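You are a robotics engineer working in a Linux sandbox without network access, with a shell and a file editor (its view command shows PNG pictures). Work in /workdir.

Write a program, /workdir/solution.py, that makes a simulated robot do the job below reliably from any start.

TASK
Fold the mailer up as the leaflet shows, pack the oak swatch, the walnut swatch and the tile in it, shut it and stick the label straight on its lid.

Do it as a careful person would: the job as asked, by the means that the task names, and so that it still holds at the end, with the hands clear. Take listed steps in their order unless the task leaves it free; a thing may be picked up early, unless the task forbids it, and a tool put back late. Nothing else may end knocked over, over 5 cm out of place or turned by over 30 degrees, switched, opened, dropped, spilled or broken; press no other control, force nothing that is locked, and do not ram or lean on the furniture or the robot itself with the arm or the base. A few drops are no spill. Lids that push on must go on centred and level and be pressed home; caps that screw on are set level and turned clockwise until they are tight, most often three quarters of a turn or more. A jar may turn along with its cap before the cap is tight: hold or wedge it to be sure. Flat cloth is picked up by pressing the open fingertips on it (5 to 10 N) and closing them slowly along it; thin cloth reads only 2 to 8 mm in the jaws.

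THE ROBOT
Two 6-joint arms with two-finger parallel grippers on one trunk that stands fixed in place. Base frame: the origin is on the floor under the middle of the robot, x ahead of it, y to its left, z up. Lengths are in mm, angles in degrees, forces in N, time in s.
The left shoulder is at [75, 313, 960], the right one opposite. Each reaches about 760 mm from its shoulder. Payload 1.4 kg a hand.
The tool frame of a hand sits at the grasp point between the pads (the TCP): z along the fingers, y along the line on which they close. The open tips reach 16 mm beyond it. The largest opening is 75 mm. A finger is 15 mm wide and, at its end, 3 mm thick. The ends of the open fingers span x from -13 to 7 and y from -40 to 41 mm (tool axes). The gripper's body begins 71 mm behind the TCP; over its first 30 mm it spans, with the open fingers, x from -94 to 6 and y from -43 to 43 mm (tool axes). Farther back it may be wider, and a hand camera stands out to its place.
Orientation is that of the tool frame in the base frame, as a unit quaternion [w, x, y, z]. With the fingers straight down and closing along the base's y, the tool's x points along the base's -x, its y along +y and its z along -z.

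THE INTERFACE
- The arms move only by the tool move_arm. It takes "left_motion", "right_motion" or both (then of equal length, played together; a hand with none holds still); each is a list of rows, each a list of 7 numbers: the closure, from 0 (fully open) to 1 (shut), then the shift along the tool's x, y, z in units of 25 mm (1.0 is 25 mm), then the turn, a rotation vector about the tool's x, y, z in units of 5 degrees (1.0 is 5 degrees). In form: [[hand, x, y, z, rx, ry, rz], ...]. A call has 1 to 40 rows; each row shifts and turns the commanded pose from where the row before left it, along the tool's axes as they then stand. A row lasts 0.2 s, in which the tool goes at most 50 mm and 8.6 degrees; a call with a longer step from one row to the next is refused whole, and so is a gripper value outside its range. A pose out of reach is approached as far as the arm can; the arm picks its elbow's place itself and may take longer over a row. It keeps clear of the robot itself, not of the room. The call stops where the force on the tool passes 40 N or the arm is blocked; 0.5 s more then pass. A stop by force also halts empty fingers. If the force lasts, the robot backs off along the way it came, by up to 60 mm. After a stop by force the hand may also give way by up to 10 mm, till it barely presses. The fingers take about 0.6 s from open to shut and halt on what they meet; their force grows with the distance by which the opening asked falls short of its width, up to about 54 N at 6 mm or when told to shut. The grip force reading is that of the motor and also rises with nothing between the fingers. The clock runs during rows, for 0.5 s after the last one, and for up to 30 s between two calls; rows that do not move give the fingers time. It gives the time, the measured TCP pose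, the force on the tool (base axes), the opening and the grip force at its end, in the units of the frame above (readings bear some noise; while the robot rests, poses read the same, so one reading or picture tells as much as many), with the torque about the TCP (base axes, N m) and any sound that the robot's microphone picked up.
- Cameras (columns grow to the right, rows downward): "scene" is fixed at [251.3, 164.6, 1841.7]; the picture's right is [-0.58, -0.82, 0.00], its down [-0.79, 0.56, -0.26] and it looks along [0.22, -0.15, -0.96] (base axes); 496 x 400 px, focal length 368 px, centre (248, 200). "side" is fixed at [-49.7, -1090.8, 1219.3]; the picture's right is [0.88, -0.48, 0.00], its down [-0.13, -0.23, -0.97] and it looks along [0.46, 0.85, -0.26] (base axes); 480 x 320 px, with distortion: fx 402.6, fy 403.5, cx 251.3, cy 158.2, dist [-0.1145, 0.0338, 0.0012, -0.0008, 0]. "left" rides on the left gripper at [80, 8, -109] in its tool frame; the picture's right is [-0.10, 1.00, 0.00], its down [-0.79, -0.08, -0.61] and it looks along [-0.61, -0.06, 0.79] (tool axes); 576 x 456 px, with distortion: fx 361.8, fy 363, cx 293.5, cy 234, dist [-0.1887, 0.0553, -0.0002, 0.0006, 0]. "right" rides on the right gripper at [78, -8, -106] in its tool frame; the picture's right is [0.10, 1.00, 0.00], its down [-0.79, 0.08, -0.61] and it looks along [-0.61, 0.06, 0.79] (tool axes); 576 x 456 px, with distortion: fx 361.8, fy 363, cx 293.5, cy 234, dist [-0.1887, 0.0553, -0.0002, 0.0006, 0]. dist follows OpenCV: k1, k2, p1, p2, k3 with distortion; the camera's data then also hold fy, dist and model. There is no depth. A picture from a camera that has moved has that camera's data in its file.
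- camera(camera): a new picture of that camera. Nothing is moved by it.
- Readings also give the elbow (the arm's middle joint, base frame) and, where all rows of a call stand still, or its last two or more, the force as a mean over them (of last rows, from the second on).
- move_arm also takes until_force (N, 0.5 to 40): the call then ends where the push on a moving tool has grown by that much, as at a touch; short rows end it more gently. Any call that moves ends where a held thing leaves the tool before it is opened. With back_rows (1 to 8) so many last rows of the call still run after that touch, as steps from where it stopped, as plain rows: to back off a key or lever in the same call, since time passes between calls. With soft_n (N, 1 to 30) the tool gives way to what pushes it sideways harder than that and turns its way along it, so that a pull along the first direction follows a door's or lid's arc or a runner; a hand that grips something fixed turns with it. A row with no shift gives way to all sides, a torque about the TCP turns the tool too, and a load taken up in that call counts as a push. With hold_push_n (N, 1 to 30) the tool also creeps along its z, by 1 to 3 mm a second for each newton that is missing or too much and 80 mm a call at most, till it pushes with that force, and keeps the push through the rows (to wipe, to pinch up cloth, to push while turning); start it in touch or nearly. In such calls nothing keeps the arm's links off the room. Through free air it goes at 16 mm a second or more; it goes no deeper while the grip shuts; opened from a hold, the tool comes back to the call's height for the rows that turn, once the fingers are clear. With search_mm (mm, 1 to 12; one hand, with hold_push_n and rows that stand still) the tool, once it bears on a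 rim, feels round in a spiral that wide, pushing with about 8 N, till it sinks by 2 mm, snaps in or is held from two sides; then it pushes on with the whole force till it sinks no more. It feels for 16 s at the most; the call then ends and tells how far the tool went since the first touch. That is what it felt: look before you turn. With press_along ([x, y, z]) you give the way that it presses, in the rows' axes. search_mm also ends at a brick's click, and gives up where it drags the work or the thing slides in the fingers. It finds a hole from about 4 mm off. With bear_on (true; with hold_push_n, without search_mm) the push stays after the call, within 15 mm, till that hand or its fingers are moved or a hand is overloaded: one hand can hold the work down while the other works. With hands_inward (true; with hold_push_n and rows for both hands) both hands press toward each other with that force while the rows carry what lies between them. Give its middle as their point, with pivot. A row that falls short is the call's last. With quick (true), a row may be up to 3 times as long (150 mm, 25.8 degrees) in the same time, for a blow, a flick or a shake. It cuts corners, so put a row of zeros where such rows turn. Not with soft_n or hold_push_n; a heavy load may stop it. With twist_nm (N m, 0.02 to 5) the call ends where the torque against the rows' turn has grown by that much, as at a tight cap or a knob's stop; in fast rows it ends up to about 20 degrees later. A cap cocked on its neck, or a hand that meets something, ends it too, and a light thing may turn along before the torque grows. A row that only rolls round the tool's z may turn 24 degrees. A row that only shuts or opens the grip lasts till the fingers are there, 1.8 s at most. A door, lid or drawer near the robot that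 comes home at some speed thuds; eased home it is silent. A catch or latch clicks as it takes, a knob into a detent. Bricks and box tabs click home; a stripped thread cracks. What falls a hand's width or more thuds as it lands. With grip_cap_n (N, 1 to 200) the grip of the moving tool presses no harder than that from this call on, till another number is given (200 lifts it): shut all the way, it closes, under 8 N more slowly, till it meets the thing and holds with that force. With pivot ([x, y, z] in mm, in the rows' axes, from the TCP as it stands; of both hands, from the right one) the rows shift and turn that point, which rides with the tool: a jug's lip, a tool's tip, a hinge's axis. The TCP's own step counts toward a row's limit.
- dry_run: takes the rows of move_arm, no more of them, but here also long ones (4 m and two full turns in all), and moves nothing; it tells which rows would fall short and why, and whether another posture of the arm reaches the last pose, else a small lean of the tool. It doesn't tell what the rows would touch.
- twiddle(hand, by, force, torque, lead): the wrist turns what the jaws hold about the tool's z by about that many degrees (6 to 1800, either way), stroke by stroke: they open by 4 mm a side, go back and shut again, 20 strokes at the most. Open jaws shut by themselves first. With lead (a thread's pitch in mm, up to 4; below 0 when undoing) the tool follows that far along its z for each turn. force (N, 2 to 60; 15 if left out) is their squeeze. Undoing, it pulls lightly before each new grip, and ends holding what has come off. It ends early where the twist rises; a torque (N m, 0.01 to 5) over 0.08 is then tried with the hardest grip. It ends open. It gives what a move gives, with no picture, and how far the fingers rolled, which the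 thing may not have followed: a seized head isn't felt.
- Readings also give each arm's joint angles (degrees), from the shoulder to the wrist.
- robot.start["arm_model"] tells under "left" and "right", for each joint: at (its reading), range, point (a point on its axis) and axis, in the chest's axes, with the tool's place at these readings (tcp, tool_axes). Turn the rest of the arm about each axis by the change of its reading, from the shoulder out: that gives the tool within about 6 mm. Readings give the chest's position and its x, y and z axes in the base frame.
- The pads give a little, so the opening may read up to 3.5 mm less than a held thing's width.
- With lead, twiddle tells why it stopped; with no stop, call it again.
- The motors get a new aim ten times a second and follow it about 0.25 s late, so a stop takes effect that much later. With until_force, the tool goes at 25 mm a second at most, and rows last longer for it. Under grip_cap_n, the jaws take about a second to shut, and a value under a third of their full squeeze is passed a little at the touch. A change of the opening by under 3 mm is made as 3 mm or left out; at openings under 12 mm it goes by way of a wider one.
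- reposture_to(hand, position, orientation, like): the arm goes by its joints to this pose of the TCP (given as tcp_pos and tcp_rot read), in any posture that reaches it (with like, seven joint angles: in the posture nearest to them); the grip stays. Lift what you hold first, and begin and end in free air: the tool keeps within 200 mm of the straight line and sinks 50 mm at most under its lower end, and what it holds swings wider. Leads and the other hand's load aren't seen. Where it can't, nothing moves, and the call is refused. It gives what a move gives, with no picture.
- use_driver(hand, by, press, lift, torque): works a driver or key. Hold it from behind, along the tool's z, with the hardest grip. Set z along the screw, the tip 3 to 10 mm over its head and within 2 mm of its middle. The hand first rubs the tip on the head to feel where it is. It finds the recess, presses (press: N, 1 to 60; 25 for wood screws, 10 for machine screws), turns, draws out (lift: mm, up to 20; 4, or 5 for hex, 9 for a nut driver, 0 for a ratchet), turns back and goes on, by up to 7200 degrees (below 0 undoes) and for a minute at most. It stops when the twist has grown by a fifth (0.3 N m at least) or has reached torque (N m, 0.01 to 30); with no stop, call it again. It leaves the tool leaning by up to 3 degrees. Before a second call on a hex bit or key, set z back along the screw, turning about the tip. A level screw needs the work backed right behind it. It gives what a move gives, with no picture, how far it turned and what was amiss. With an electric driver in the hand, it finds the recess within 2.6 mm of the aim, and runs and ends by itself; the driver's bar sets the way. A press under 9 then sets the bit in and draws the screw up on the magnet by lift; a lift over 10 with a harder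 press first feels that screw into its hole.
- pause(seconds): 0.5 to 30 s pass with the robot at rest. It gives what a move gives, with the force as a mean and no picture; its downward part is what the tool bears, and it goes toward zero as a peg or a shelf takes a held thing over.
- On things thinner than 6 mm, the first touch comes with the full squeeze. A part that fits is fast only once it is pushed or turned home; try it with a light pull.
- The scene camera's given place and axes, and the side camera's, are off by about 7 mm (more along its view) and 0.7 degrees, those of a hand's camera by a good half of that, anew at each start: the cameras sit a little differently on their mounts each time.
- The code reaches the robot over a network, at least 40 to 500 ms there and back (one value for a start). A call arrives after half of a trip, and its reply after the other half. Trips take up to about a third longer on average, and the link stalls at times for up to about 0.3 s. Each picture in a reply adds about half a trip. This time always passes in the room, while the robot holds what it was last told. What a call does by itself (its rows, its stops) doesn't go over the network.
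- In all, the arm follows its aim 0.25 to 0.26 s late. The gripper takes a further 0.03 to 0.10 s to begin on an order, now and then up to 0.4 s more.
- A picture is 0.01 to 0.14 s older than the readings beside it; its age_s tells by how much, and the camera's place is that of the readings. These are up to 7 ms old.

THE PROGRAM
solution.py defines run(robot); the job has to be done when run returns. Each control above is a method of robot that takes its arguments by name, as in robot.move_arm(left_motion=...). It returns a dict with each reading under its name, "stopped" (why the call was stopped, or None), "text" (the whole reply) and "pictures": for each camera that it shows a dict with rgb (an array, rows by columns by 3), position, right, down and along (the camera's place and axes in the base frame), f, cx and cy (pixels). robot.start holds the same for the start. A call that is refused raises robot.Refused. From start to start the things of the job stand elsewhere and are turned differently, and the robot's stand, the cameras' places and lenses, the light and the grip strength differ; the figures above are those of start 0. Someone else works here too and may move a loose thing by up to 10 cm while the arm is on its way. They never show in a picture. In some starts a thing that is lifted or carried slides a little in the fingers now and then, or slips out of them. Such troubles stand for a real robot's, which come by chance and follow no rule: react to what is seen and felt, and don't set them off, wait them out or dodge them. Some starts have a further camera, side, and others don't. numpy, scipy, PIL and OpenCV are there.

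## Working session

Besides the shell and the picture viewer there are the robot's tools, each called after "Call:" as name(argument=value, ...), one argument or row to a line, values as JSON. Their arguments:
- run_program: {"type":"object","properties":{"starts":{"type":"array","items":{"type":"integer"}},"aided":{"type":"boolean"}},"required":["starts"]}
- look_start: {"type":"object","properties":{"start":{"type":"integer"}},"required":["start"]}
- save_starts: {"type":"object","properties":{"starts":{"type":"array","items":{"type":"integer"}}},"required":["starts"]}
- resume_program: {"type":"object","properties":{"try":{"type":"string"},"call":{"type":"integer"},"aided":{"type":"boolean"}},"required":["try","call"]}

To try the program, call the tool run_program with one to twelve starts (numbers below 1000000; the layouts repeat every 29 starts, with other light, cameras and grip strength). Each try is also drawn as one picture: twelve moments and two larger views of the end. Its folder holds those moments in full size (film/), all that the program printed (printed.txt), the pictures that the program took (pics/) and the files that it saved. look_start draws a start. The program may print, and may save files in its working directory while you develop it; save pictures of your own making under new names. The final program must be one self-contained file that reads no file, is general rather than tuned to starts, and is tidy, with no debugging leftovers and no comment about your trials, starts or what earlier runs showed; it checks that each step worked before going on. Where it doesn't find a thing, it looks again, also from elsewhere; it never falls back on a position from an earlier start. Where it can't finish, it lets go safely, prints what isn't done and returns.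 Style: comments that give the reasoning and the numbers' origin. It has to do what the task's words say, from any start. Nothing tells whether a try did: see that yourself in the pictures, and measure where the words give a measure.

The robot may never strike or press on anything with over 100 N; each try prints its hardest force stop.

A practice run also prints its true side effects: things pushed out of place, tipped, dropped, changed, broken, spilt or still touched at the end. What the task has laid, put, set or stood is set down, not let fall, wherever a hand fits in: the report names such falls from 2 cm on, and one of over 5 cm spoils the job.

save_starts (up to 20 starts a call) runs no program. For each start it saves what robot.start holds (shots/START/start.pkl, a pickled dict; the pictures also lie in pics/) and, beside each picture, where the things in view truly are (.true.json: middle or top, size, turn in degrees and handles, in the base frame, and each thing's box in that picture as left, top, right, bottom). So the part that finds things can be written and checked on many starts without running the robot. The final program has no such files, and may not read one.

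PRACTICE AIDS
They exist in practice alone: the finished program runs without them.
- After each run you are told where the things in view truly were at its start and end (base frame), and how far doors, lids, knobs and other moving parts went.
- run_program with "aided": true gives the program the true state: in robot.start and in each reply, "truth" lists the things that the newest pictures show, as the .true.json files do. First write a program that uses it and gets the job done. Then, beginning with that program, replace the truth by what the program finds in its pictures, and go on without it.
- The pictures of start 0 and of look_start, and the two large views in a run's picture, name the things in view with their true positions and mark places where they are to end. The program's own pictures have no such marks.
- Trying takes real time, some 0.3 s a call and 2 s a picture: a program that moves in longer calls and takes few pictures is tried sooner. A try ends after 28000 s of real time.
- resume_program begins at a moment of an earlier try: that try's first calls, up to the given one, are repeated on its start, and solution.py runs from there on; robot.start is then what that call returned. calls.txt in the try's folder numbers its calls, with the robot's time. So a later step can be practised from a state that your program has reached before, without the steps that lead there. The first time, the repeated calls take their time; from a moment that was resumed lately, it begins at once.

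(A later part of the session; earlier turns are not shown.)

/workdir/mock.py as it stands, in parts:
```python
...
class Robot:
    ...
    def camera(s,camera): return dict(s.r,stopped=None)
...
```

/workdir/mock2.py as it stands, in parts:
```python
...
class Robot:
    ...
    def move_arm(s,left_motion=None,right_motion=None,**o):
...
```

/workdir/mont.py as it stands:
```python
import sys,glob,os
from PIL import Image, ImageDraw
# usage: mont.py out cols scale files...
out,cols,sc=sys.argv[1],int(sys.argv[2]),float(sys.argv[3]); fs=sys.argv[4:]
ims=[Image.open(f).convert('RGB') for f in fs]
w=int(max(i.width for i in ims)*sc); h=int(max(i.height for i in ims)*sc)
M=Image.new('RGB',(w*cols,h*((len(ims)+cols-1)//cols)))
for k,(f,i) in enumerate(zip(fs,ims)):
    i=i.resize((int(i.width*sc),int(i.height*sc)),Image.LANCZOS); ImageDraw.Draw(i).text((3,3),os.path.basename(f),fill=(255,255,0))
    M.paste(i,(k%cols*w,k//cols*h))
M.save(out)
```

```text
truly, at the end (base frame, mm): mailer middle [389.0, 12.0, 741.0], turned -82.0 degrees; oak swatch middle [391.0, 64.0, 751.0], turned -175.0 degrees; mailer inside top [393.0, 13.0, 743.0], turned -82.0 degrees; walnut swatch middle [397.0, -30.0, 751.0], turned 6.0 degrees; tile middle [391.0, 16.0, 751.0], turned 6.0 degrees; label middle [393.0, -8.0, 804.0], turned -83.0 degrees; mailer left wall top middle [376.0, 102.0, 805.0], turned to 84.5 degrees (shut 90.0, open 0.0); mailer right wall top middle [401.0, -77.0, 804.0], turned to 91.5 degrees (shut 90.0, open 0.0); mailer left outer wall middle [376.0, 105.0, 773.0], turned to 89.6 degrees (shut 90.0, open 0.0); mailer left front ear middle [345.0, 97.0, 772.0], turned to 89.5 degrees (shut 90.0, open 0.0); mailer left lid wing middle [379.0, 93.0, 779.0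], turned to 90.6 degrees (shut 90.0, open 0.0); mailer left inner wall middle [377.0, 98.0, 774.0], turned to 94.9 degrees (shut 90.0, open 0.0); mailer right front ear middle [369.0, -81.0, 772.0], turned to 89.5 degrees (shut 90.0, open 0.0); mailer left back ear middle [407.0, 106.0, 771.0], turned to 89.5 degrees (shut 90.0, open 0.0); mailer right outer wall middle [401.0, -80.0, 773.0], turned to 89.6 degrees (shut 90.0, open 0.0); mailer right inner wall middle [400.0, -73.0, 773.0], turned to 87.9 degrees (shut 90.0, open 0.0)
truly, parts that move: mailer front wall turns from 90 (shut) to 0 (open) degrees: -0 at the start, -0 to 146.7 on the way, 89.3 at the end; mailer right front ear turns from 90 (shut) to 0 (open) degrees: -0 at the start, -27.9 to 148.7 on the way, 89.5 at the end; mailer left front ear turns from 90 (shut) to 0 (open) degrees: -0 at the start, -27.9 to 149.8 on the way, 89.5 at the end; mailer left inner wall turns from 90 (shut) to 0 (open) degrees: 0 at the start, -0.1 to 109.5 on the way, 94.9 at the end; mailer left wall top turns from 90 (shut) to 0 (open) degrees: 0 at the start, -0.4 to 98.1 on the way, 84.5 at the end; mailer right outer wall turns from 90 (shut) to 0 (open) degrees: -0 at the start, -8.4 to 90.4 on the way, 89.6 at the end; mailer left outer wall turns from 90 (shut) to 0 (open) degrees: -0 at the start, -8.2 to 90.4 on the way, 89.6 at the end; mailer right wall top turns from 90 (shut) to 0 (open) degrees: 0 at the start, -0.5 to 99.4 on the way, 91.5 at the end
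Trying to set the tile aside: the tile has been moved.
The mailer is packed, shut and labelled.
```

View /workdir/runs/104_start3023/film.png

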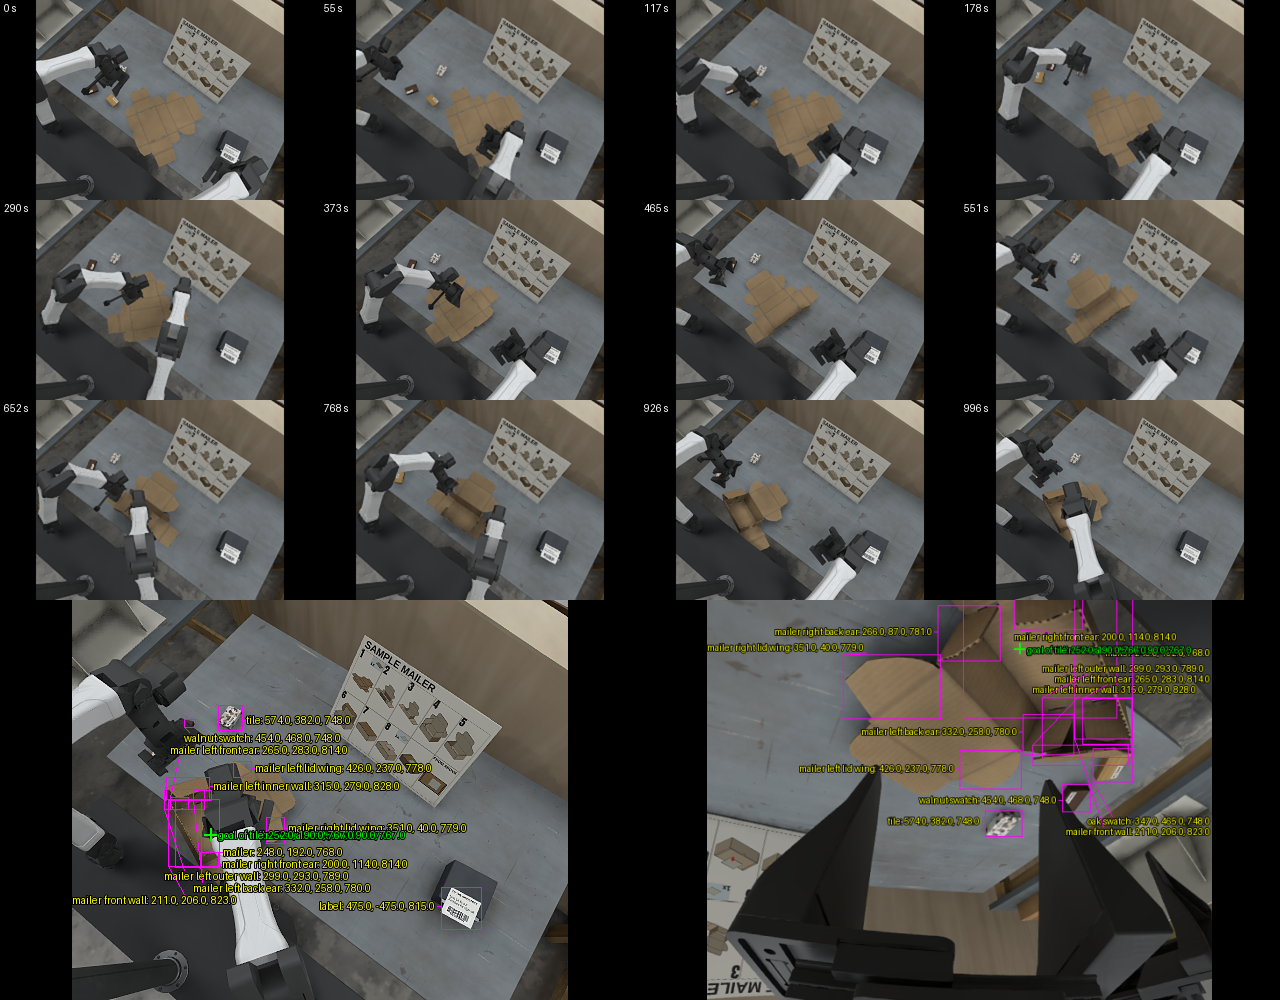

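```bash
cd /workdir; tail -130 runs/104_start3023/calls.txt | awk '{printf "%s:%s%s ", $1,int($2),($4=="camera"?"c":($4=="move_arm"?"":$4)); if(NF>4){for(i=5;i<=NF;i++)printf "%s ",$i}}'; echo; ls runs/104_start3023/pics | grep png | tail -40 | tr '\n' ' '; sed -n 2205,2226p solution.py; grep -n "LABEL\b\|^LABEL\|^HALF_\|^LID_TOP" solution.py | head
```

```text
341:662 342:663 343:664 344:665 345:666 346:667 347:669 348:675 349:676 350:677 351:685pause 352:687 353:689 354:690 355:692 356:696 357:699 358:699c 359:700c 360:700c 361:707 362:707c 363:710 364:712 365:712c 366:715 367:727 368:727c 369:729 370:730 371:731 372:733 373:738 374:739 375:740 376:742 377:743 378:745 379:750 380:758pause 381:761 382:762 383:764 384:768 385:769 386:770 387:771 388:773 389:779 390:780 391:781 392:789pause 393:791 394:793 395:794 396:796 397:800 398:803 399:803c 400:803c 401:803c 402:812 403:812c 404:814 405:817 406:817c 407:820 408:834 409:834c 410:836 411:837 412:838 413:839 414:840 415:844 416:846 417:847 418:850 419:851 420:852 421:854 422:855 423:856 424:857 425:858 426:859 427:860 428:865 429:867 430:868 431:869 432:871 433:872 434:873 435:875 436:876 437:877 438:879 439:880 440:881 441:882 442:884 443:891pause 444:893 445:895 446:896 447:897 448:899 449:901 450:903 451:904 452:905 453:906 454:908 455:910 456:912 457:914 458:915 459:916 460:922 461:925 462:925c 463:926c 464:926c 465:958 466:958c 467:960 468:963 469:963c 470:996 
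237_scene.png 267_scene.png 268_left.png 269_right.png 271_left.png 274_right.png 278_scene.png 287_scene.png 288_left.png 289_right.png 291_left.png 294_right.png 298_scene.png 327_scene.png 328_left.png 329_right.png 331_left.png 334_right.png 338_scene.png 355_scene.png 356_left.png 357_right.png 359_scene.png 397_scene.png 398_left.png 399_right.png 401_left.png 404_right.png 407_scene.png 439_scene.png 440_left.png 441_right.png 443_left.png 446_right.png 449_scene.png 504_scene.png 505_left.png 506_right.png 508_left.png 511_right.png         self.body.settle(arm, within=1.5, rounds=2)
        self.dwell()
        self.move(arm, *[holding(angle) for angle in np.linspace(to - 10, 90, 5)], step=8, rest=1)
        self.let_go(arm, 24, -arm.goal.R[:, 2] * 45)

    def roll_side(self, side):
        """Raise the outer wall and roll the inner wall over the ears, in one stroke of the inner finger."""
        mailer, arm = self.mailer, getattr(self, side)
        s, holder = -arm.side, self.body.other(arm)
        crease = Crease(mailer, side + " outer")

        def shape(outer, roll):
            return mailer.folded({side + " outer": outer, side + " top": roll / 2, side + " inner": roll / 2})

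        def raising(outer):
            """Until the inner wall is steeper than the finger's back, its edge rides on that."""
            roll = .4 * outer
            edge = shape(outer, roll).on(side + " inner", s * SIDE_EDGE, -7, -CARD / 2)
            slope = max(outer + roll, 55)
            tip = edge - 19 * crease.radial(slope) - 3 * crease.radial(slope + 90)
            tip[2] = max(tip[2], mailer.origin[2] + 4)
            return crease.pose(tip, 43, 25, np.interp(outer, (45, 80), (0, 66)), 1)
402:HALF_LENGTH, HALF_WIDTH, WALL = 93.3, 56.5, 63.2       # between the creases
1042:SAMPLE, LABEL, FEEDER, TABLE = vec(70, 45, 16), vec(80, 70, .3), vec(120, 118, 76), vec(700, 1300, 40)
1208:    score, place, yaw = ground.match(white, [rectangle(LABEL)], range(0, 180, 3), int(10 / ground.cell))
1214:    turned = [Box(place, LABEL, turn(Z * (yaw + quarter))) for quarter in range(0, 360, 90)]
1541:LID_TOP = 65.0                      # the shut lid's top over the table: the walls' height and the card
1774:            square = Box(label.centre, LABEL, turn(Z * (self.mailer.yaw + wrap(label.yaw - self.mailer.yaw, 90))))
2549:LABEL_U = 20.0          # the leaflet shows its middle this far to the right of the lid's
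2577:        edge, R = label.centre + label.axes @ (0, LABEL[1] / 2, 0), self.holding(label, slope).R
2580:            hinge = edge + (LABEL[1] / 2 - PEEL_EDGE) * label.axes @ (0, -cos(angle), sin(angle))
2597:        return Box(self.mailer.point(LABEL_U, 4, LID_TOP), LABEL, self.mailer.axes)
```

```bash
cd /workdir && P=runs/104_start3023/pics; python3 mont.py /tmp/m3023.png 4 0.7 $P/439_scene.png $P/440_left.png $P/441_right.png $P/443_left.png $P/446_right.png $P/449_scene.png $P/504_scene.png $P/505_left.png $P/506_right.png $P/508_left.png $P/511_right.png runs/104_start3023/film/11*.png; grep -n "def let_go" -A22 solution.py; grep -n "def lift_off" -A16 solution.py; grep -n "def withdraw" -A28 solution.py; grep -n "def go_looking" -A14 solution.py; grep -n "    def press(" -A22 solution.py
```

```text
2132:    def let_go(self, arm, opening=30, way=Z * 50):
2133-        """Ease all push where the hand stands, open and withdraw."""
2134-        here = Pose(arm.at().p, arm.goal.R, arm.goal.opening)
2135-        arm.trim = np.zeros(6)
2136-        self.move(arm, here, here.but(opening=opening), rest=1, step=8)
2137-        self.move(arm, here.but(way, opening), step=15)
2138-
2139-    def carry(self, goal):
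2140-        """The left hand takes the mailer by its front wall to the goal, a little above the table."""
2141-        arm, start = self.left, self.mailer
2142-        self.grip_wall(arm)
2143-        way = [self.wall_grip(arm, start.toward(goal, t)).but(Z * 22) for t in np.linspace(0, 1, 8)]
2144-        self.move(arm, *way, step=12)
2145-        self.room.mailer = start.toward(goal, 1)
2146-        self.set_down(self.wall_grip(arm, self.mailer), 0)
2147-        self.let_go(arm)
2148-
2149-    def shove(self, goal):
2150-        """Where the lid's flaps hang over the front wall, each hand's open jaws push a front corner of the box."""
2151-        start, skew, opening = self.mailer, 25, 50
2152-        goal = Mailer(goal.origin + max(-start.own(goal.origin)[1], 0) * start.axes[:, 1], goal.yaw, start.angles)
2153-
2154-        def at_corner(arm, mailer, clear=0.0):
1494:    def lift_off(self, *arms, height=40):
1495-        """Ease the push, then rise from where the fingertips are."""
1496-        here = {arm: Pose(arm.at().p, arm.goal.R, arm.goal.opening) for arm in arms}
1497-        for arm in arms:
1498-            arm.trim = np.zeros(6)
1499-        self.body.move_both({arm: [pose, pose.but(Z * 12), pose.but(Z * height)] for arm, pose in here.items()},
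1500-                            step=15)
1501-
1502-    def set_down(self, pose, opening, push=3):
1503-        """Lower what the left hand holds until the ground bears it, and let go."""
1504-        arm = self.left
1505-        self.move(arm, pose.but(Z * 22, 0), step=15, rest=1)
1506-        self.body.settle(arm)
1507-        self.move(arm, pose.but(Z * 4, 0), pose.but(opening=0, push=-Z * push), step=6, rest=1)
1508-        if (arm.at().p - pose.p)[2] > 5:
1509-            # Caught on a neighbour's edge: sideways it slips off that, and shoves the neighbour aside.
1510-            self.move(arm, *[pose.but(pose.R[:, 1] * aside, 0, -Z * 3) for aside in (10, -10, 0)], step=4, rest=1)
1816:    def withdraw(self):
1817-        """After a mishap: set down a sample that is still held, let go of the card, and back away."""
1818-        self.unchecked = False
1819-        for arm in self.body.arms:
1820-            self.body.anchor(arm)
1821-        if self.taken_from and self.left.opening > SAMPLE[1] - 6:
1822-            with suppress(Trouble):
1823-                self.travel(self.left, self.taken_from.but(Z * 40, 0))
1824-                self.set_down(self.taken_from.but(opening=0), 60)
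1825-        self.taken_from = None
1826-        for arm in self.body.arms:
1827-            keeps_label = arm is self.right and self.label_grip
1828-            here = arm.at().but(opening=0 if keeps_label else min(arm.opening + 25, FULL_OPENING))
1829-            if here.p[2] < self.room.top + 220:
1830-                ways = [[here, here.back(50), here.back(50).but(Z * 30)], [here, here.but(Z * 50)]]
1831-                way = next((way for way in ways if all(arm.solve(pose) is not None for pose in way)), [here])
1832-                with suppress(Trouble):
1833-                    self.body.move(arm, here, rest=2, grip_cap_n=200)
1834-                    self.body.move(arm, *way, step=12)
1835-
1836-# ---------------------------------------------------------------- making room
1837-
1838-STROKE = vec(100, 100, 32)          # the most that one stroke shifts and turns the blank
1839-GRIP_SPOTS = np.array([(u, v, CARD) for u in range(-210, 211, 30) for v in range(-90, 271, 30)
1840-                       if PANEL_MAP[v + 116:v + 145, u + 226:u + 255].min() >= 0])
1841-
1842-
1843-def strokes_between(a, b):
1844-    return max(norm((b.origin - a.origin)[:2]) / STROKE[0], abs(b.yaw - a.yaw) / STROKE[2])
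1718:    def go_looking(self):
1719-        """Both hands to where they see the mailer from either side and leave it in the scene camera's view."""
1720-        waiting = list(self.body.arms)
1721-        for _ in range(3):
1722-            waiting = [arm for arm in waiting if not self.view_from(arm, (330, 260 * arm.side, 980), self.middle())]
1723-            if len(waiting) == 2 or waiting and _:
1724-                self.withdraw()
1725-
1726-    def middle(self):
1727-        return self.mailer.point(0, 15, 30)
1728-
1729-    def close_views(self):
1730-        views = []
1731-        for arm in self.body.arms[:1 + (not self.label_grip)]:
1732-            if self.view_from(arm, self.middle() + (-45, 95 * arm.side, 215), self.middle(), -25 * arm.side):
1485:    def press(self, poses, force=PRESS):
1486-        """Set fingertips down and press. The push is aimed for only once they are down."""
1487-        for arm, pose in poses.items():
1488-            self.travel(arm, pose.but(Z * 35))
1489-        self.body.move_both({arm: [pose.but(Z * 6)] for arm, pose in poses.items()}, step=15, rest=1)
1490-        self.body.settle(*poses, within=2.5, rounds=2)
1491-        self.body.move_both({arm: [pose.but(push=-Z * 3), pose.but(push=-Z * force)]
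1492-                             for arm, pose in poses.items()}, step=4, rest=1)
1493-
1494-    def lift_off(self, *arms, height=40):
1495-        """Ease the push, then rise from where the fingertips are."""
1496-        here = {arm: Pose(arm.at().p, arm.goal.R, arm.goal.opening) for arm in arms}
1497-        for arm in arms:
1498-            arm.trim = np.zeros(6)
1499-        self.body.move_both({arm: [pose, pose.but(Z * 12), pose.but(Z * height)] for arm, pose in here.items()},
1500-                            step=15)
1501-
1502-    def set_down(self, pose, opening, push=3):
1503-        """Lower what the left hand holds until the ground bears it, and let go."""
1504-        arm = self.left
1505-        self.move(arm, pose.but(Z * 22, 0), step=15, rest=1)
1506-        self.body.settle(arm)
1507-        self.move(arm, pose.but(Z * 4, 0), pose.but(opening=0, push=-Z * push), step=6, rest=1)
```

View /tmp/m3023.png

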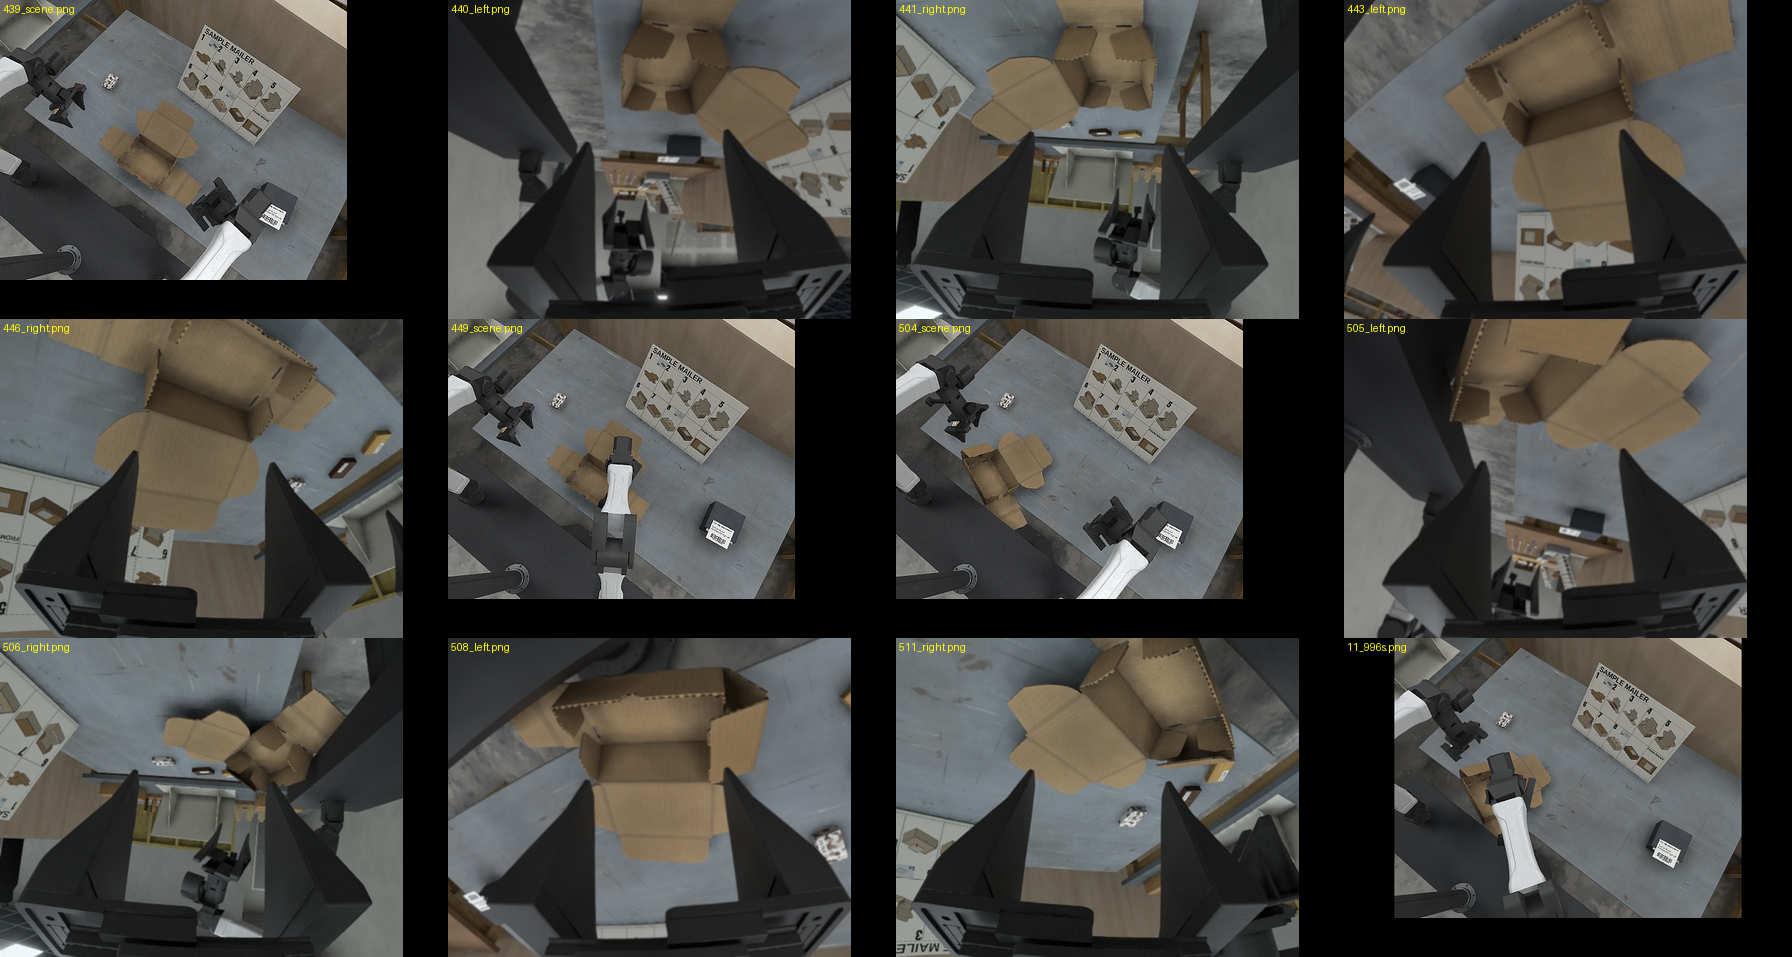

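```bash
cd /workdir && cat > diag.py <<'E'
import numpy as np, cv2
from scipy.spatial.transform import Rotation
EXTRA = 40
def show(tag, r):
    print(tag, 'L', r['left_tcp_pos'], r['left_opening'], r['left_ft_force'], 'R', r['right_tcp_pos'], r['right_opening'])
    t = r.get('truth', [])
    for x in (t.get('things', []) if isinstance(t, dict) else t):
        if x['name'] == 'mailer' or x['name'].startswith('mailer left') and 'wall' in x['name']:
            print('   ', x['name'], x['centre'], x.get('now', x.get('yaw')), x.get('tilt'))
def shift(robot, r, d, n):
    w, x, y, z = r['left_tcp_rot']; R = Rotation.from_quat([x, y, z, w]).as_matrix()
    row = [1 - r['left_opening'] / 75, *(R.T @ np.array(d, float) / n / 25), 0, 0, 0]
    row[0] = float(np.clip(row[0], 0, 1))
    return robot.move_arm(left_motion=[[float(v) for v in row]] * n)
def run(robot):
    r = robot.start
    show('start', r)
    for cam in ('scene', 'left', 'right'):
        c = robot.camera(camera=cam)
        show(cam, {**r, **c})
    if EXTRA:
        r = shift(robot, r, (0, 0, EXTRA), 3); show('up', {**r, **robot.camera(camera='scene')})
    r = shift(robot, r, (-65, 155, 40), 8); show('away', {**r, **robot.camera(camera='scene')})
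E
cp diag.py solution.py; grep -n "    def travel" -A42 good_103.py | head -90; grep -n "def view_from" -A24 good_103.py; grep -n "def expect" -A6 good_103.py
```

```text
994:    def travel(self, arm, pose, least=3, ample=22):
995-        """Swing through free air to the pose, by the first way that is well clear or else the clearest."""
996-        boxes, other, here = self.obstacles(), self.other_balls(arm), arm.at().but(opening=arm.goal.opening)
997-
998-        def raised(end, height):
999-            """Above that end of the way; drawn in toward the shoulder where it would be out of reach."""
1000-            inward = unit((arm.shoulder - end.p) * (1, 1, 0))
1001-            for drawn in (0, 20, 40, 70):
1002-                over = end.but(Z * max(height - end.p[2], 0) + inward * drawn)
1003-                q = arm.solve(over, spare=5)
1004-                if q is not None and q[2] > ELBOW_BENT:
1005-                    break
1006-            return over
1007-
1008-        ways = [[pose]] + [[raised(here, height), raised(pose, height), pose]
1009-                           for height in self.top + vec(70, 120, 170, 230)]
1010-        for leaving in (raised(here, self.top + 120), raised(here, self.top + 200), here.but(Y * 100 * arm.side),
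1011-                        here.back(60)):
1012-            ways += [[leaving, *between, raised(pose, self.top + height), pose] for height in (120, 200)
1013-                     for between in ([], [arm.home().but(opening=pose.opening)])]
1014-        # By the joints the tips go along an arc; more stations keep them near the straight lines.
1015-        ways += [[a.toward(b, t).but(opening=pose.opening) for a, b in zip([here] + way, way) for t in (.3, .6, 1)]
1016-                 for way in ways]
1017-        least = min(least, self.clearance(arm, arm.q, arm.opening, boxes, other) - 2)
1018-        best, chosen = least, None
1019-        for way in ways:
1020-            clearance = self.way_clearance(arm, way, boxes, other, best)
1021-            if clearance > best + 2 * bool(chosen):
1022-                best, chosen = clearance, way
1023-            if best >= ample:
1024-                break
1025-        if not chosen:
1026-            raise Trouble("no free way for the %s hand" % arm.name)
1027-        if not self.body.swing(arm, *chosen, rest=1):
1028-            raise Trouble("the %s hand met something on its way" % arm.name)
1029-
1030-
1031-def bearing_on(point, R, way, opening=0.0, force=0.0):
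1032-    """The pose in which the fingertips' foremost corner along that way is at the point and pushes."""
1033-    corners = finger_points(opening)[FINGER_BALLS[:, 2] == TIP[2]] @ R.T
1034-    ahead = corners @ way
1035-    corner = corners[ahead > ahead.max() - .3].mean(0)
1036-    return Pose(point - corner, R, opening, force * way, np.cross(corner, force * way))
--
1461:    def travel(self, arm, pose):
1462-        self.room.travel(arm, pose)
1463-
1464-    def go_home(self, *arms):
1465-        for arm in arms:
1466-            if norm(arm.at().p - arm.home().p) > 30:
1467-                self.travel(arm, arm.home())
1468-
1469-    def approach(self, arm, pose, way=Z * 35, within=1.2):
1470-        """Travel to a place that far off the pose, then go straight in and settle."""
1471-        self.travel(arm, pose.but(way))
1472-        self.body.settle(arm, within=6, rounds=2)
1473-        self.move(arm, pose, step=15, rest=1)
1474-        if self.body.settle(arm, within=within) > 9:
1475-            raise Trouble("something is in the %s hand's way" % arm.name)
1476-
1477-    def feel_table(self, arm, pose):
1478-        """Touch the table at the pose, and return by how much it lies higher than reckoned.
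1479-
1480-        A fingertip that rubs on it as it slides forward digs in like a chisel, so millimetres count."""
1481-        self.approach(arm, pose.but(Z * 6), Z * 22, within=2)
1482-        self.move(arm, pose.but(push=-Z * 6), step=3, rest=2)
1483-        return Z * np.clip((arm.at().p - pose.p)[2], -2, 5)
1484-
1485-    def press(self, poses, force=PRESS):
1486-        """Set fingertips down and press. The push is aimed for only once they are down."""
1487-        for arm, pose in poses.items():
1488-            self.travel(arm, pose.but(Z * 35))
1489-        self.body.move_both({arm: [pose.but(Z * 6)] for arm, pose in poses.items()}, step=15, rest=1)
1490-        self.body.settle(*poses, within=2.5, rounds=2)
1491-        self.body.move_both({arm: [pose.but(push=-Z * 3), pose.but(push=-Z * force)]
1492-                             for arm, pose in poses.items()}, step=4, rest=1)
1493-
1494-    def lift_off(self, *arms, height=40):
1495-        """Ease the push, then rise from where the fingertips are."""
1496-        here = {arm: Pose(arm.at().p, arm.goal.R, arm.goal.opening) for arm in arms}
1497-        for arm in arms:
1498-            arm.trim = np.zeros(6)
1499-        self.body.move_both({arm: [pose, pose.but(Z * 12), pose.but(Z * height)] for arm, pose in here.items()},
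1500-                            step=15)
1501-
1502-    def set_down(self, pose, opening, push=3):
1503-        """Lower what the left hand holds until the ground bears it, and let go."""
--
1804:    def travel(self, arm, pose):
1805-        """Someone may move the mailer while a hand is on its way to it."""
1709:    def view_from(self, arm, place, target, heading=None):
1710-        """Take a hand to where its camera sees the target. False if there is no way."""
1711-        pose = self.aimed(vec(*place), target, heading)
1712-        try:
1713-            self.room.travel(arm, pose.but(opening=0) if arm is self.right and self.label_grip else pose)
1714-        except Trouble:
1715-            return False
1716-        return True
1717-
1718-    def go_looking(self):
1719-        """Both hands to where they see the mailer from either side and leave it in the scene camera's view."""
1720-        waiting = list(self.body.arms)
1721-        for _ in range(3):
1722-            waiting = [arm for arm in waiting if not self.view_from(arm, (330, 260 * arm.side, 980), self.middle())]
1723-            if len(waiting) == 2 or waiting and _:
1724-                self.withdraw()
1725-
1726-    def middle(self):
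1727-        return self.mailer.point(0, 15, 30)
1728-
1729-    def close_views(self):
1730-        views = []
1731-        for arm in self.body.arms[:1 + (not self.label_grip)]:
1732-            if self.view_from(arm, self.middle() + (-45, 95 * arm.side, 215), self.middle(), -25 * arm.side):
1733-                views.append(self.hand_view(arm))
1451:    def expect(self, angles):
1452-        self.room.mailer = self.mailer.folded(angles)
1453-
1454-    def move(self, arm, *poses, **options):
1455-        if not self.body.move(arm, *poses, **options):
1456-            raise Trouble("the %s hand was stopped: %s" % (arm.name, self.body.reply["stopped"]))
1457-
```

Call:
resume_program(
  try="104_start3023",
  call=459,
  aided=true,
)

```text
start 3023: the program ran to its end; ended at 921 s after 7 calls; force stops 2, the hardest at 40 N; side effects: fs box left side is still touched; fs box left inner is still touched; picture: runs/105_start3023/film.png
truly, at the start (base frame, mm): mailer middle [376.0, -58.0, 741.0], turned -121.0 degrees; oak swatch middle [353.0, 210.0, 748.0], turned 81.0 degrees; mailer inside top [379.0, -60.0, 743.0], turned -121.0 degrees; walnut swatch middle [332.0, 355.0, 748.0], turned -31.0 degrees; tile middle [530.0, 293.0, 748.0], turned 12.0 degrees; label middle [475.0, -475.0, 815.0], turned -83.0 degrees; mailer left front ear middle [361.0, 85.0, 741.0], turned to -0.0 degrees (shut 90.0, open 0.0); mailer left inner wall middle [476.0, 108.0, 741.0], turned to 0.0 degrees (shut 90.0, open 0.0); mailer left wall top middle [458.0, 79.0, 741.0], turned to 0.0 degrees (shut 90.0, open 0.0); mailer left outer wall middle [440.0, 49.0, 741.0], turned to -0.0 degrees (shut 90.0, open 0.0); mailer front wall middle [301.0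, -13.0, 741.0], turned to 0.0 degrees (shut 90.0, open 0.0); mailer left back ear middle [509.0, -4.0, 741.0], turned to 0.0 degrees (shut 90.0, open 0.0); mailer right inner wall middle [276.0, -224.0, 741.0], turned to 0.0 degrees (shut 90.0, open 0.0); label feeder middle [523.0, -469.0, 777.0], turned -83.0 degrees; mailer right wall top middle [293.0, -195.0, 741.0], turned to 0.0 degrees (shut 90.0, open 0.0); mailer back wall middle [451.0, -104.0, 741.0], turned to -0.0 degrees (shut 90.0, open 0.0)
truly, at the end (base frame, mm): mailer middle [221.0, 216.0, 817.0], turned -91.0 degrees; oak swatch middle [347.0, 465.0, 748.0], turned -150.0 degrees; mailer inside top [226.0, 216.0, 818.0], turned -91.0 degrees; walnut swatch middle [454.0, 468.0, 748.0], turned 22.0 degrees; tile middle [574.0, 382.0, 748.0], turned 9.0 degrees; label middle [475.0, -475.0, 815.0], turned -83.0 degrees; mailer left outer wall middle [232.0, 304.0, 861.0], turned to 90.4 degrees (shut 90.0, open 0.0); mailer left inner wall middle [233.0, 297.0, 863.0], turned to 121.3 degrees (shut 90.0, open 0.0); mailer left front ear middle [197.0, 300.0, 872.0], turned to 89.9 degrees (shut 90.0, open 0.0); mailer left back ear middle [267.0, 301.0, 852.0], turned to 89.9 degrees (shut 90.0, open 0.0); mailer left wall top middle [241.0, 296.0, 892.0], turned to 58.3 degrees (shut 90.0, open 0.0); mailer front wall middle [171.0, 211.0, 863.0], turned to 81.4 degrees (shut 90.0, open 0.0); mailer back wall middle [289.0, 213.0, 831.0], turned to 81.3 degrees (shut 90.0, open 0.0); mailer left lid wing middle [358.0, 311.0, 886.0], turned to -1.5 degrees (shut 90.0, open 0.0); mailer right lid wing middle [354.0, 102.0, 856.0], turned to -0.9 degrees (shut 90.0, open 0.0); mailer lid middle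 [355.0, 206.0, 871.0], turned to -52.2 degrees (shut 90.0, open 0.0)
truly, parts that move: mailer left front ear turns from 90 (shut) to 0 (open) degrees: -0 at the start, -23.8 to 146.6 on the way, 89.9 at the end; mailer left inner wall turns from 90 (shut) to 0 (open) degrees: 0 at the start, -0.3 to 124 on the way, 121.3 at the end; mailer left wall top turns from 90 (shut) to 0 (open) degrees: 0 at the start, -1 to 61.2 on the way, 58.3 at the end; mailer left outer wall turns from 90 (shut) to 0 (open) degrees: -0 at the start, -12.2 to 90.6 on the way, 90.4 at the end; mailer front wall turns from 90 (shut) to 0 (open) degrees: 0 at the start, 0 to 145 on the way, 81.4 at the end; mailer left back ear turns from 90 (shut) to 0 (open) degrees: 0 at the start, -15.1 to 148.7 on the way, 89.9 at the end; mailer right inner wall turns from 90 (shut) to 0 (open) degrees: 0 at the start, 0 to 2.8 on the way, 0.3 at the end; mailer right wall top turns from 90 (shut) to 0 (open) degrees: 0 at the start, -0.3 to 1.7 on the way, -0.3 at the end
start L [317.6, 130.9, 776.4] 8.5 [3.2, -2.4, 4.3] R [381.7, -47.7, 848.2] 30.0
    mailer [322.0, 39.0, 754.0] -87.0 10
    mailer left outer wall [322.0, 131.0, 788.0] 90.4 None
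    mailer left inner wall [323.0, 125.0, 791.0] 119.4 None
    mailer left wall top [328.0, 127.0, 820.0] 60.3 None
scene L [317.6, 130.9, 776.4] 8.5 [3.2, -2.4, 4.3] R [381.7, -47.7, 848.2] 30.0
    mailer [322.0, 39.0, 754.0] -87.0 10
    mailer left outer wall [322.0, 131.0, 788.0] 90.4 None
    mailer left inner wall [323.0, 125.0, 791.0] 119.4 None
    mailer left wall top [327.0, 127.0, 820.0] 60.3 None
left L [317.6, 130.9, 776.4] 8.5 [3.2, -2.4, 4.3] R [381.7, -47.7, 848.2] 30.0
    mailer [321.0, 39.0, 754.0] -87.0 10
    mailer left outer wall [321.0, 131.0, 788.0] 90.4 None
    mailer left inner wall [322.0, 125.0, 791.0] 119.4 None
    mailer left wall top [327.0, 127.0, 820.0] 60.3 None
right L [317.6, 130.9, 776.4] 8.5 [3.2, -2.4, 4.3] R [381.7, -47.7, 848.2] 30.0
    mailer [321.0, 39.0, 754.0] -87.0 10
    mailer left outer wall [321.0, 131.0, 788.0] 90.4 None
    mailer left inner wall [322.0, 125.0, 791.0] 119.4 None
    mailer left wall top [327.0, 127.0, 820.0] 60.3 None
up L [290.8, 154.1, 811.6] 8.5 [0.1, -0.1, -2.6] R [381.8, -47.7, 848.3] 30.0
    mailer [284.0, 64.0, 778.0] -90.0 20
    mailer left outer wall [294.0, 152.0, 820.0] 90.4 None
    mailer left inner wall [296.0, 146.0, 823.0] 121.0 None
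    mailer left wall top [305.0, 145.0, 851.0] 58.5 None
away L [226.9, 308.8, 853.8] 8.5 [2.9, -2.7, -1.2] R [381.8, -47.5, 848.4] 30.0
    mailer [221.0, 216.0, 817.0] -91.0 18
    mailer left outer wall [232.0, 304.0, 861.0] 90.4 None
    mailer left inner wall [232.0, 297.0, 863.0] 121.3 None
    mailer left wall top [241.0, 296.0, 892.0] 58.3 None
```

```bash
cd /workdir && cp good_103.py solution.py; P=runs/105_start3023; ls $P/pics $P/film | grep png | tr '\n' ' '; cat $P/calls.txt | tail -30 | tr '\n' ';'; python3 mont.py /tmp/m105.png 3 0.9 $(ls $P/pics/*.png | tail -6); grep -n "    def play" -A75 solution.py
```

```text
00_0s.png 01_40s.png 02_79s.png 03_124s.png 04_187s.png 05_274s.png 06_344s.png 07_474s.png 08_656s.png 09_812s.png 10_917s.png 11_921s.png 513_scene.png 514_left.png 515_right.png 517_scene.png 519_scene.png 437 877.4 s move_arm;438 879.4 s move_arm;439 880.4 s move_arm;440 881.9 s move_arm;441 882.9 s move_arm;442 884.3 s move_arm;443 891.9 s pause;444 893.9 s move_arm;445 895.7 s move_arm;446 896.5 s move_arm;447 897.7 s move_arm;448 899.7 s move_arm;449 901.0 s move_arm;450 903.3 s move_arm;451 904.5 s move_arm;452 905.8 s move_arm;453 906.9 s move_arm;454 908.5 s move_arm;455 910.1 s move_arm;456 912.5 s move_arm;457 914.4 s move_arm;458 915.8 s move_arm;459 916.6 s move_arm;460 916.7 s camera;461 916.9 s camera;462 917.0 s camera;463 918.4 s move_arm;464 918.5 s camera;465 920.8 s move_arm;466 920.9 s camera;285:    def play(self, tracks, rest=0, patience=3, **options):
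286-        """Send each arm through its list of (joint aims, opening). True if it got to the end, or nearly."""
287-        tracks = same_length(tracks, rest)
288-        count = max(map(len, tracks.values()))
289-        for first in range(0, count, 40):
290-            self.send({arm: track[first:first + 40] for arm, track in tracks.items()}, **options)
291-            why = self.reply["stopped"] or ""
292-            row = re.search(r"row (\d+)", why)
293-            if row and patience and "blocked" not in why:
294-                # A brief knock, or card sliding out between the fingers, ends a call and makes both arms let up.
295-                return self.carry_on(tracks, first + max(int(row[1]) - 2, 0), self.arms, patience - 1)
296-            short = [arm for arm in tracks if self.shortfall(arm)]
297-            if why or any(self.shortfall(arm) > 25 for arm in short):
298-                for arm in self.arms if why else short:
299-                    self.anchor(arm)
300-                return False
301-            for arm in short:
302-                arm.aim = arm.read_pose
303-            if short and first + 40 < count:
304-                return self.carry_on(tracks, first + 40, short, patience)
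305-        return True
306-
307-    def carry_on(self, tracks, row, behind, patience):
308-        """Go on from that row, once the arms that have fallen behind have caught up."""
309-        ahead, catching_up = {}, {}
310-        for arm in self.arms:
311-            ahead[arm] = tracks[arm][row:] if arm in tracks else [(arm.joints(*arm.aim), arm.goal.opening)]
312-            if arm in behind:
313-                arm.aim = arm.read_pose
314-            aim, opening = ahead[arm][0]
315-            catching_up[arm] = [(q, opening) for q in self.between(arm, arm.joints(*arm.aim), aim, 15)]
316-        return self.play({arm: track + ahead[arm] for arm, track in same_length(catching_up).items()}, 0, patience)
317-
318-    def track(self, arm, poses, step):
319-        """Joint aims along straight lines through the poses, at most step mm a row."""
320-        track, here = [], arm.goal
321-        q = arm.joints(*arm.aim)
322-        for goal in poses:
323-            count = int(np.ceil(max(1, norm(goal.p - here.p) / step, norm(rotvec(here.R.T @ goal.R)) / 7,
324-                                    norm(goal.push - here.push) / 5)))
325-            for i in range(1, count + 1):
326-                pose = here.toward(goal, i / count)
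327-                aim = arm.solve(pose, spare=0)
328-                if aim is None:
329-                    raise Trouble("the %s hand can't reach %s" % (arm.name, np.round(pose.p)))
330-                aim = aim + arm.yielding(aim, pose) + arm.trim
331-                track += [(a, pose.opening) for a in self.between(arm, q, aim)]
332-                q = aim
333-            here = goal
334-        arm.goal = here
335-        return track
336-
337-    @staticmethod
338-    def between(arm, q0, q1, step=45, angle=8):
339-        """Joint aims from q0 to q1, close enough for the limits of a row (50 mm, 8.6 degrees)."""
340-        count = 1
341-        while True:
342-            aims = [q0 + (q1 - q0) * i / count for i in range(count + 1)]
343-            poses = [arm.chain(q)[:2] for q in aims]
344-            worst = max(max(norm(b[0] - a[0]) / step, norm(rotvec(a[1].T @ b[1])) / angle)
345-                        for a, b in zip(poses, poses[1:]))
346-            if worst <= 1:
347-                return aims[1:]
348-            count = max(count + 1, int(np.ceil(count * worst)))
349-
350-    def move(self, arm, *poses, step=25, rest=0, **options):
351-        """Straight lines through the poses."""
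352-        return self.play({arm: self.track(arm, poses, step)}, rest, **options)
353-
354-    def move_both(self, goals, step=25, rest=0):
355-        """Straight lines for each arm, in step with each other."""
356-        tracks = {arm: self.track(arm, poses, step) for arm, poses in goals.items()}
357-        count = max(map(len, tracks.values()))
358-        return self.play({arm: [track[i * len(track) // count] for i in range(count)]
359-                          for arm, track in tracks.items()}, rest)
360-
```

View /tmp/m105.png

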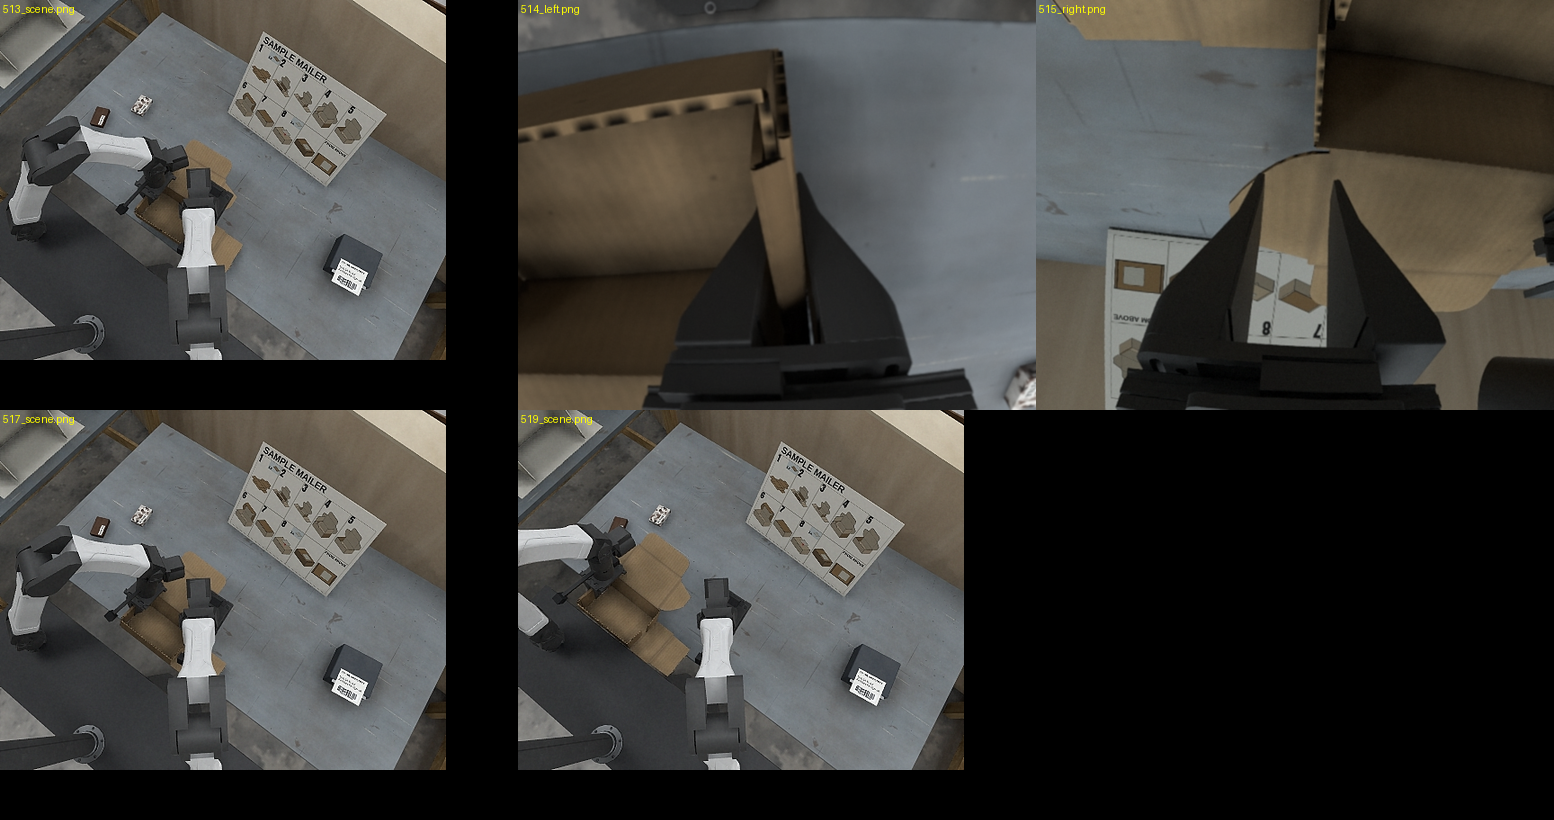

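```bash
cd /workdir && sed -n 222,284p solution.py; sed -n 360,398p solution.py; python3 - <<'E'
for run,lo,hi in (('104_start3023',435,462),('103_start3006',430,460),('103_start3006',485,510),('103_start3003',385,407)):
    L=[l.split() for l in open('/workdir/runs/%s/calls.txt'%run)]
    print(run,' '.join('%s:%.1f%s'%(L[i][0],float(L[i][1])-float(L[i-1][1]),L[i][3][0] if L[i][3]!='move_arm' else '') for i in range(lo,hi)))
E
```

```text
    def flex(self, q, pose):
        """Degrees by which the links give under that load, unseen by the motors."""
        return LOAD_FLEX * self.error[6:12] * self.load_torques(q, pose)

    def yielding(self, q, pose):
        """How far the soft joints must be aimed beyond q to exert that load."""
        return self.load_torques(q, pose) / JOINT_STIFFNESS + self.flex(q, pose)

    def at(self):
        """The fingertips' true pose now."""
        p, R = self.truly(self.q - (self.flex(self.q, self.goal) if self.goal else 0))
        return Pose(p + R @ TIP, R, self.opening)


def same_length(tracks, extra=0):
    count = max(map(len, tracks.values())) + extra
    return {arm: track + track[-1:] * (count - len(track)) for arm, track in tracks.items()}


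class Body:
    """Both arms: turns poses of the fingertips into rows and keeps track of the readings."""

    def __init__(self, robot):
        self.robot, self.heard = robot, ""
        self.left, self.right = self.arms = Arm("left"), Arm("right")
        self.read(robot.start)
        for arm in self.arms:
            self.anchor(arm)

    def other(self, arm):
        return self.right if arm is self.left else self.left

    def read(self, reply):
        self.reply = reply
        self.heard += str(reply.get("heard") or "")
        for arm in self.arms:
            arm.read_pose = np.array(reply[arm.name + "_tcp_pos"]), from_quaternion(reply[arm.name + "_tcp_rot"])
            arm.q = np.delete(reply[arm.name + "_joint angles"], 2)
            arm.opening = reply[arm.name + "_opening"]

    @staticmethod
    def anchor(arm):
        """Rows count from the last commanded pose; after a stop that is where the hand stands."""
        opening, arm.goal = arm.goal.opening if arm.goal else arm.opening, None
        arm.aim, arm.goal, arm.trim = arm.read_pose, arm.at().but(opening=opening), np.zeros(6)

    def send(self, tracks, **options):
        motions = {}
        for arm, track in tracks.items():
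            rows = motions[arm.name + "_motion"] = []
            for q, opening in track:
                (p0, R0), (p1, R1) = arm.aim, arm.chain(q)[:2]
                closure = float(np.clip(1 - opening / FULL_OPENING, 0, 1))
                rows.append([closure, *(R0.T @ (p1 - p0) / 25).tolist(), *(rotvec(R0.T @ R1) / 5).tolist()])
                arm.aim = p1, R1
        self.read(self.robot.move_arm(**motions, **options))

    def shortfall(self, arm):
        """By how many mm the last call's rows were out of the arm's reach."""
        said = " ".join(str(text) for key, text in self.reply.items() if arm.name in key and "out of reach" in key)
        return max(map(float, re.findall(r"short by ([\d.]+) mm", said)), default=np.inf) + .1 if said else 0


    def swing(self, arm, *poses, rest=0):
        """Through free air by the joints, which can't run into a joint's limit on the way."""
        q, track = arm.joints(*arm.aim), []
        for pose in poses:
            aim = arm.solve(pose, spare=0)
            if aim is None:
                raise Trouble("the %s hand can't reach %s" % (arm.name, np.round(pose.p)))
            track += [(a, pose.opening) for a in self.between(arm, q, aim)]
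            q = aim
        arm.goal, arm.trim = poses[-1], np.zeros(6)
        return self.play({arm: track}, rest)

    def pause(self, seconds):
        self.read(self.robot.pause(seconds=seconds))

    def settle(self, *arms, within=1.2, rounds=4, only=np.eye(3), most=25):
        """Aim beyond the goal by what friction and load keep the tips short of it; returns what is left.

        Tips that bear on something are only corrected along the given directions."""
        def miss(arm):
            return np.transpose(only) @ (only @ (arm.goal.p - arm.at().p))

        for _ in range(rounds):
            short = {arm: miss(arm) for arm in arms if norm(miss(arm)) > within}
            for arm, way in short.items():
                here = arm.at()
                wanted = arm.solve(Pose(here.p + way * min(1, most / norm(way)), arm.goal.R), spare=-3)
                now = arm.solve(here, spare=-3)
                if wanted is not None and now is not None:
                    trim = arm.trim + wanted - now
                    # At some 4 mm a newton, 35 mm keep the push on whatever blocks the tips under 10 N.
                    arm.trim = trim * min(1, 35 / max(norm(arm.chain(now + trim)[0] - arm.chain(now)[0]), 1))
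            if not short or not self.move_both({arm: [arm.goal] for arm in short}, rest=1):
                break
        return max(norm(miss(arm)) for arm in arms)

# ---------------------------------------------------------------- the mailer
# Its own axes, from the middle of its floor: u to the right as seen from the front wall, v toward
104_start3023 436:1.0 437:1.2 438:2.0 439:1.0 440:1.5 441:1.0 442:1.4 443:7.6p 444:2.0 445:1.8 446:0.8 447:1.2 448:2.0 449:1.3 450:2.3 451:1.2 452:1.3 453:1.1 454:1.6 455:1.6 456:2.4 457:1.9 458:1.4 459:0.8 460:5.9 461:3.3 462:0.1c
103_start3006 431:1.3 432:1.4 433:1.0 434:1.1 435:1.4 436:1.0 437:2.2 438:1.6 439:0.9 440:1.6 441:7.6p 442:1.7 443:2.2 444:1.6 445:1.9 446:2.0 447:0.8 448:1.4 449:1.1 450:1.6 451:1.6 452:2.0 453:1.5 454:1.5 455:0.8 456:3.2 457:3.2 458:0.1c 459:0.1c 460:0.1c
103_start3006 486:1.0 487:1.9 488:1.6 489:1.0 490:1.6 491:7.5p 492:1.8 493:2.0 494:1.9 495:1.8 496:0.8 497:1.4 498:1.1 499:1.6 500:1.5 501:2.0 502:1.6 503:1.4 504:0.7 505:3.3 506:3.0 507:0.1c 508:0.1c 509:0.1c 510:7.7
103_start3003 386:1.8 387:1.7 388:7.7p 389:1.9 390:2.0 391:2.1 392:1.9 393:0.9 394:1.4 395:1.3 396:1.1 397:1.6 398:1.7 399:2.1 400:1.7 401:1.4 402:0.9 403:3.1 404:3.6 405:0.2c 406:0.3c 407:0.2c
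```

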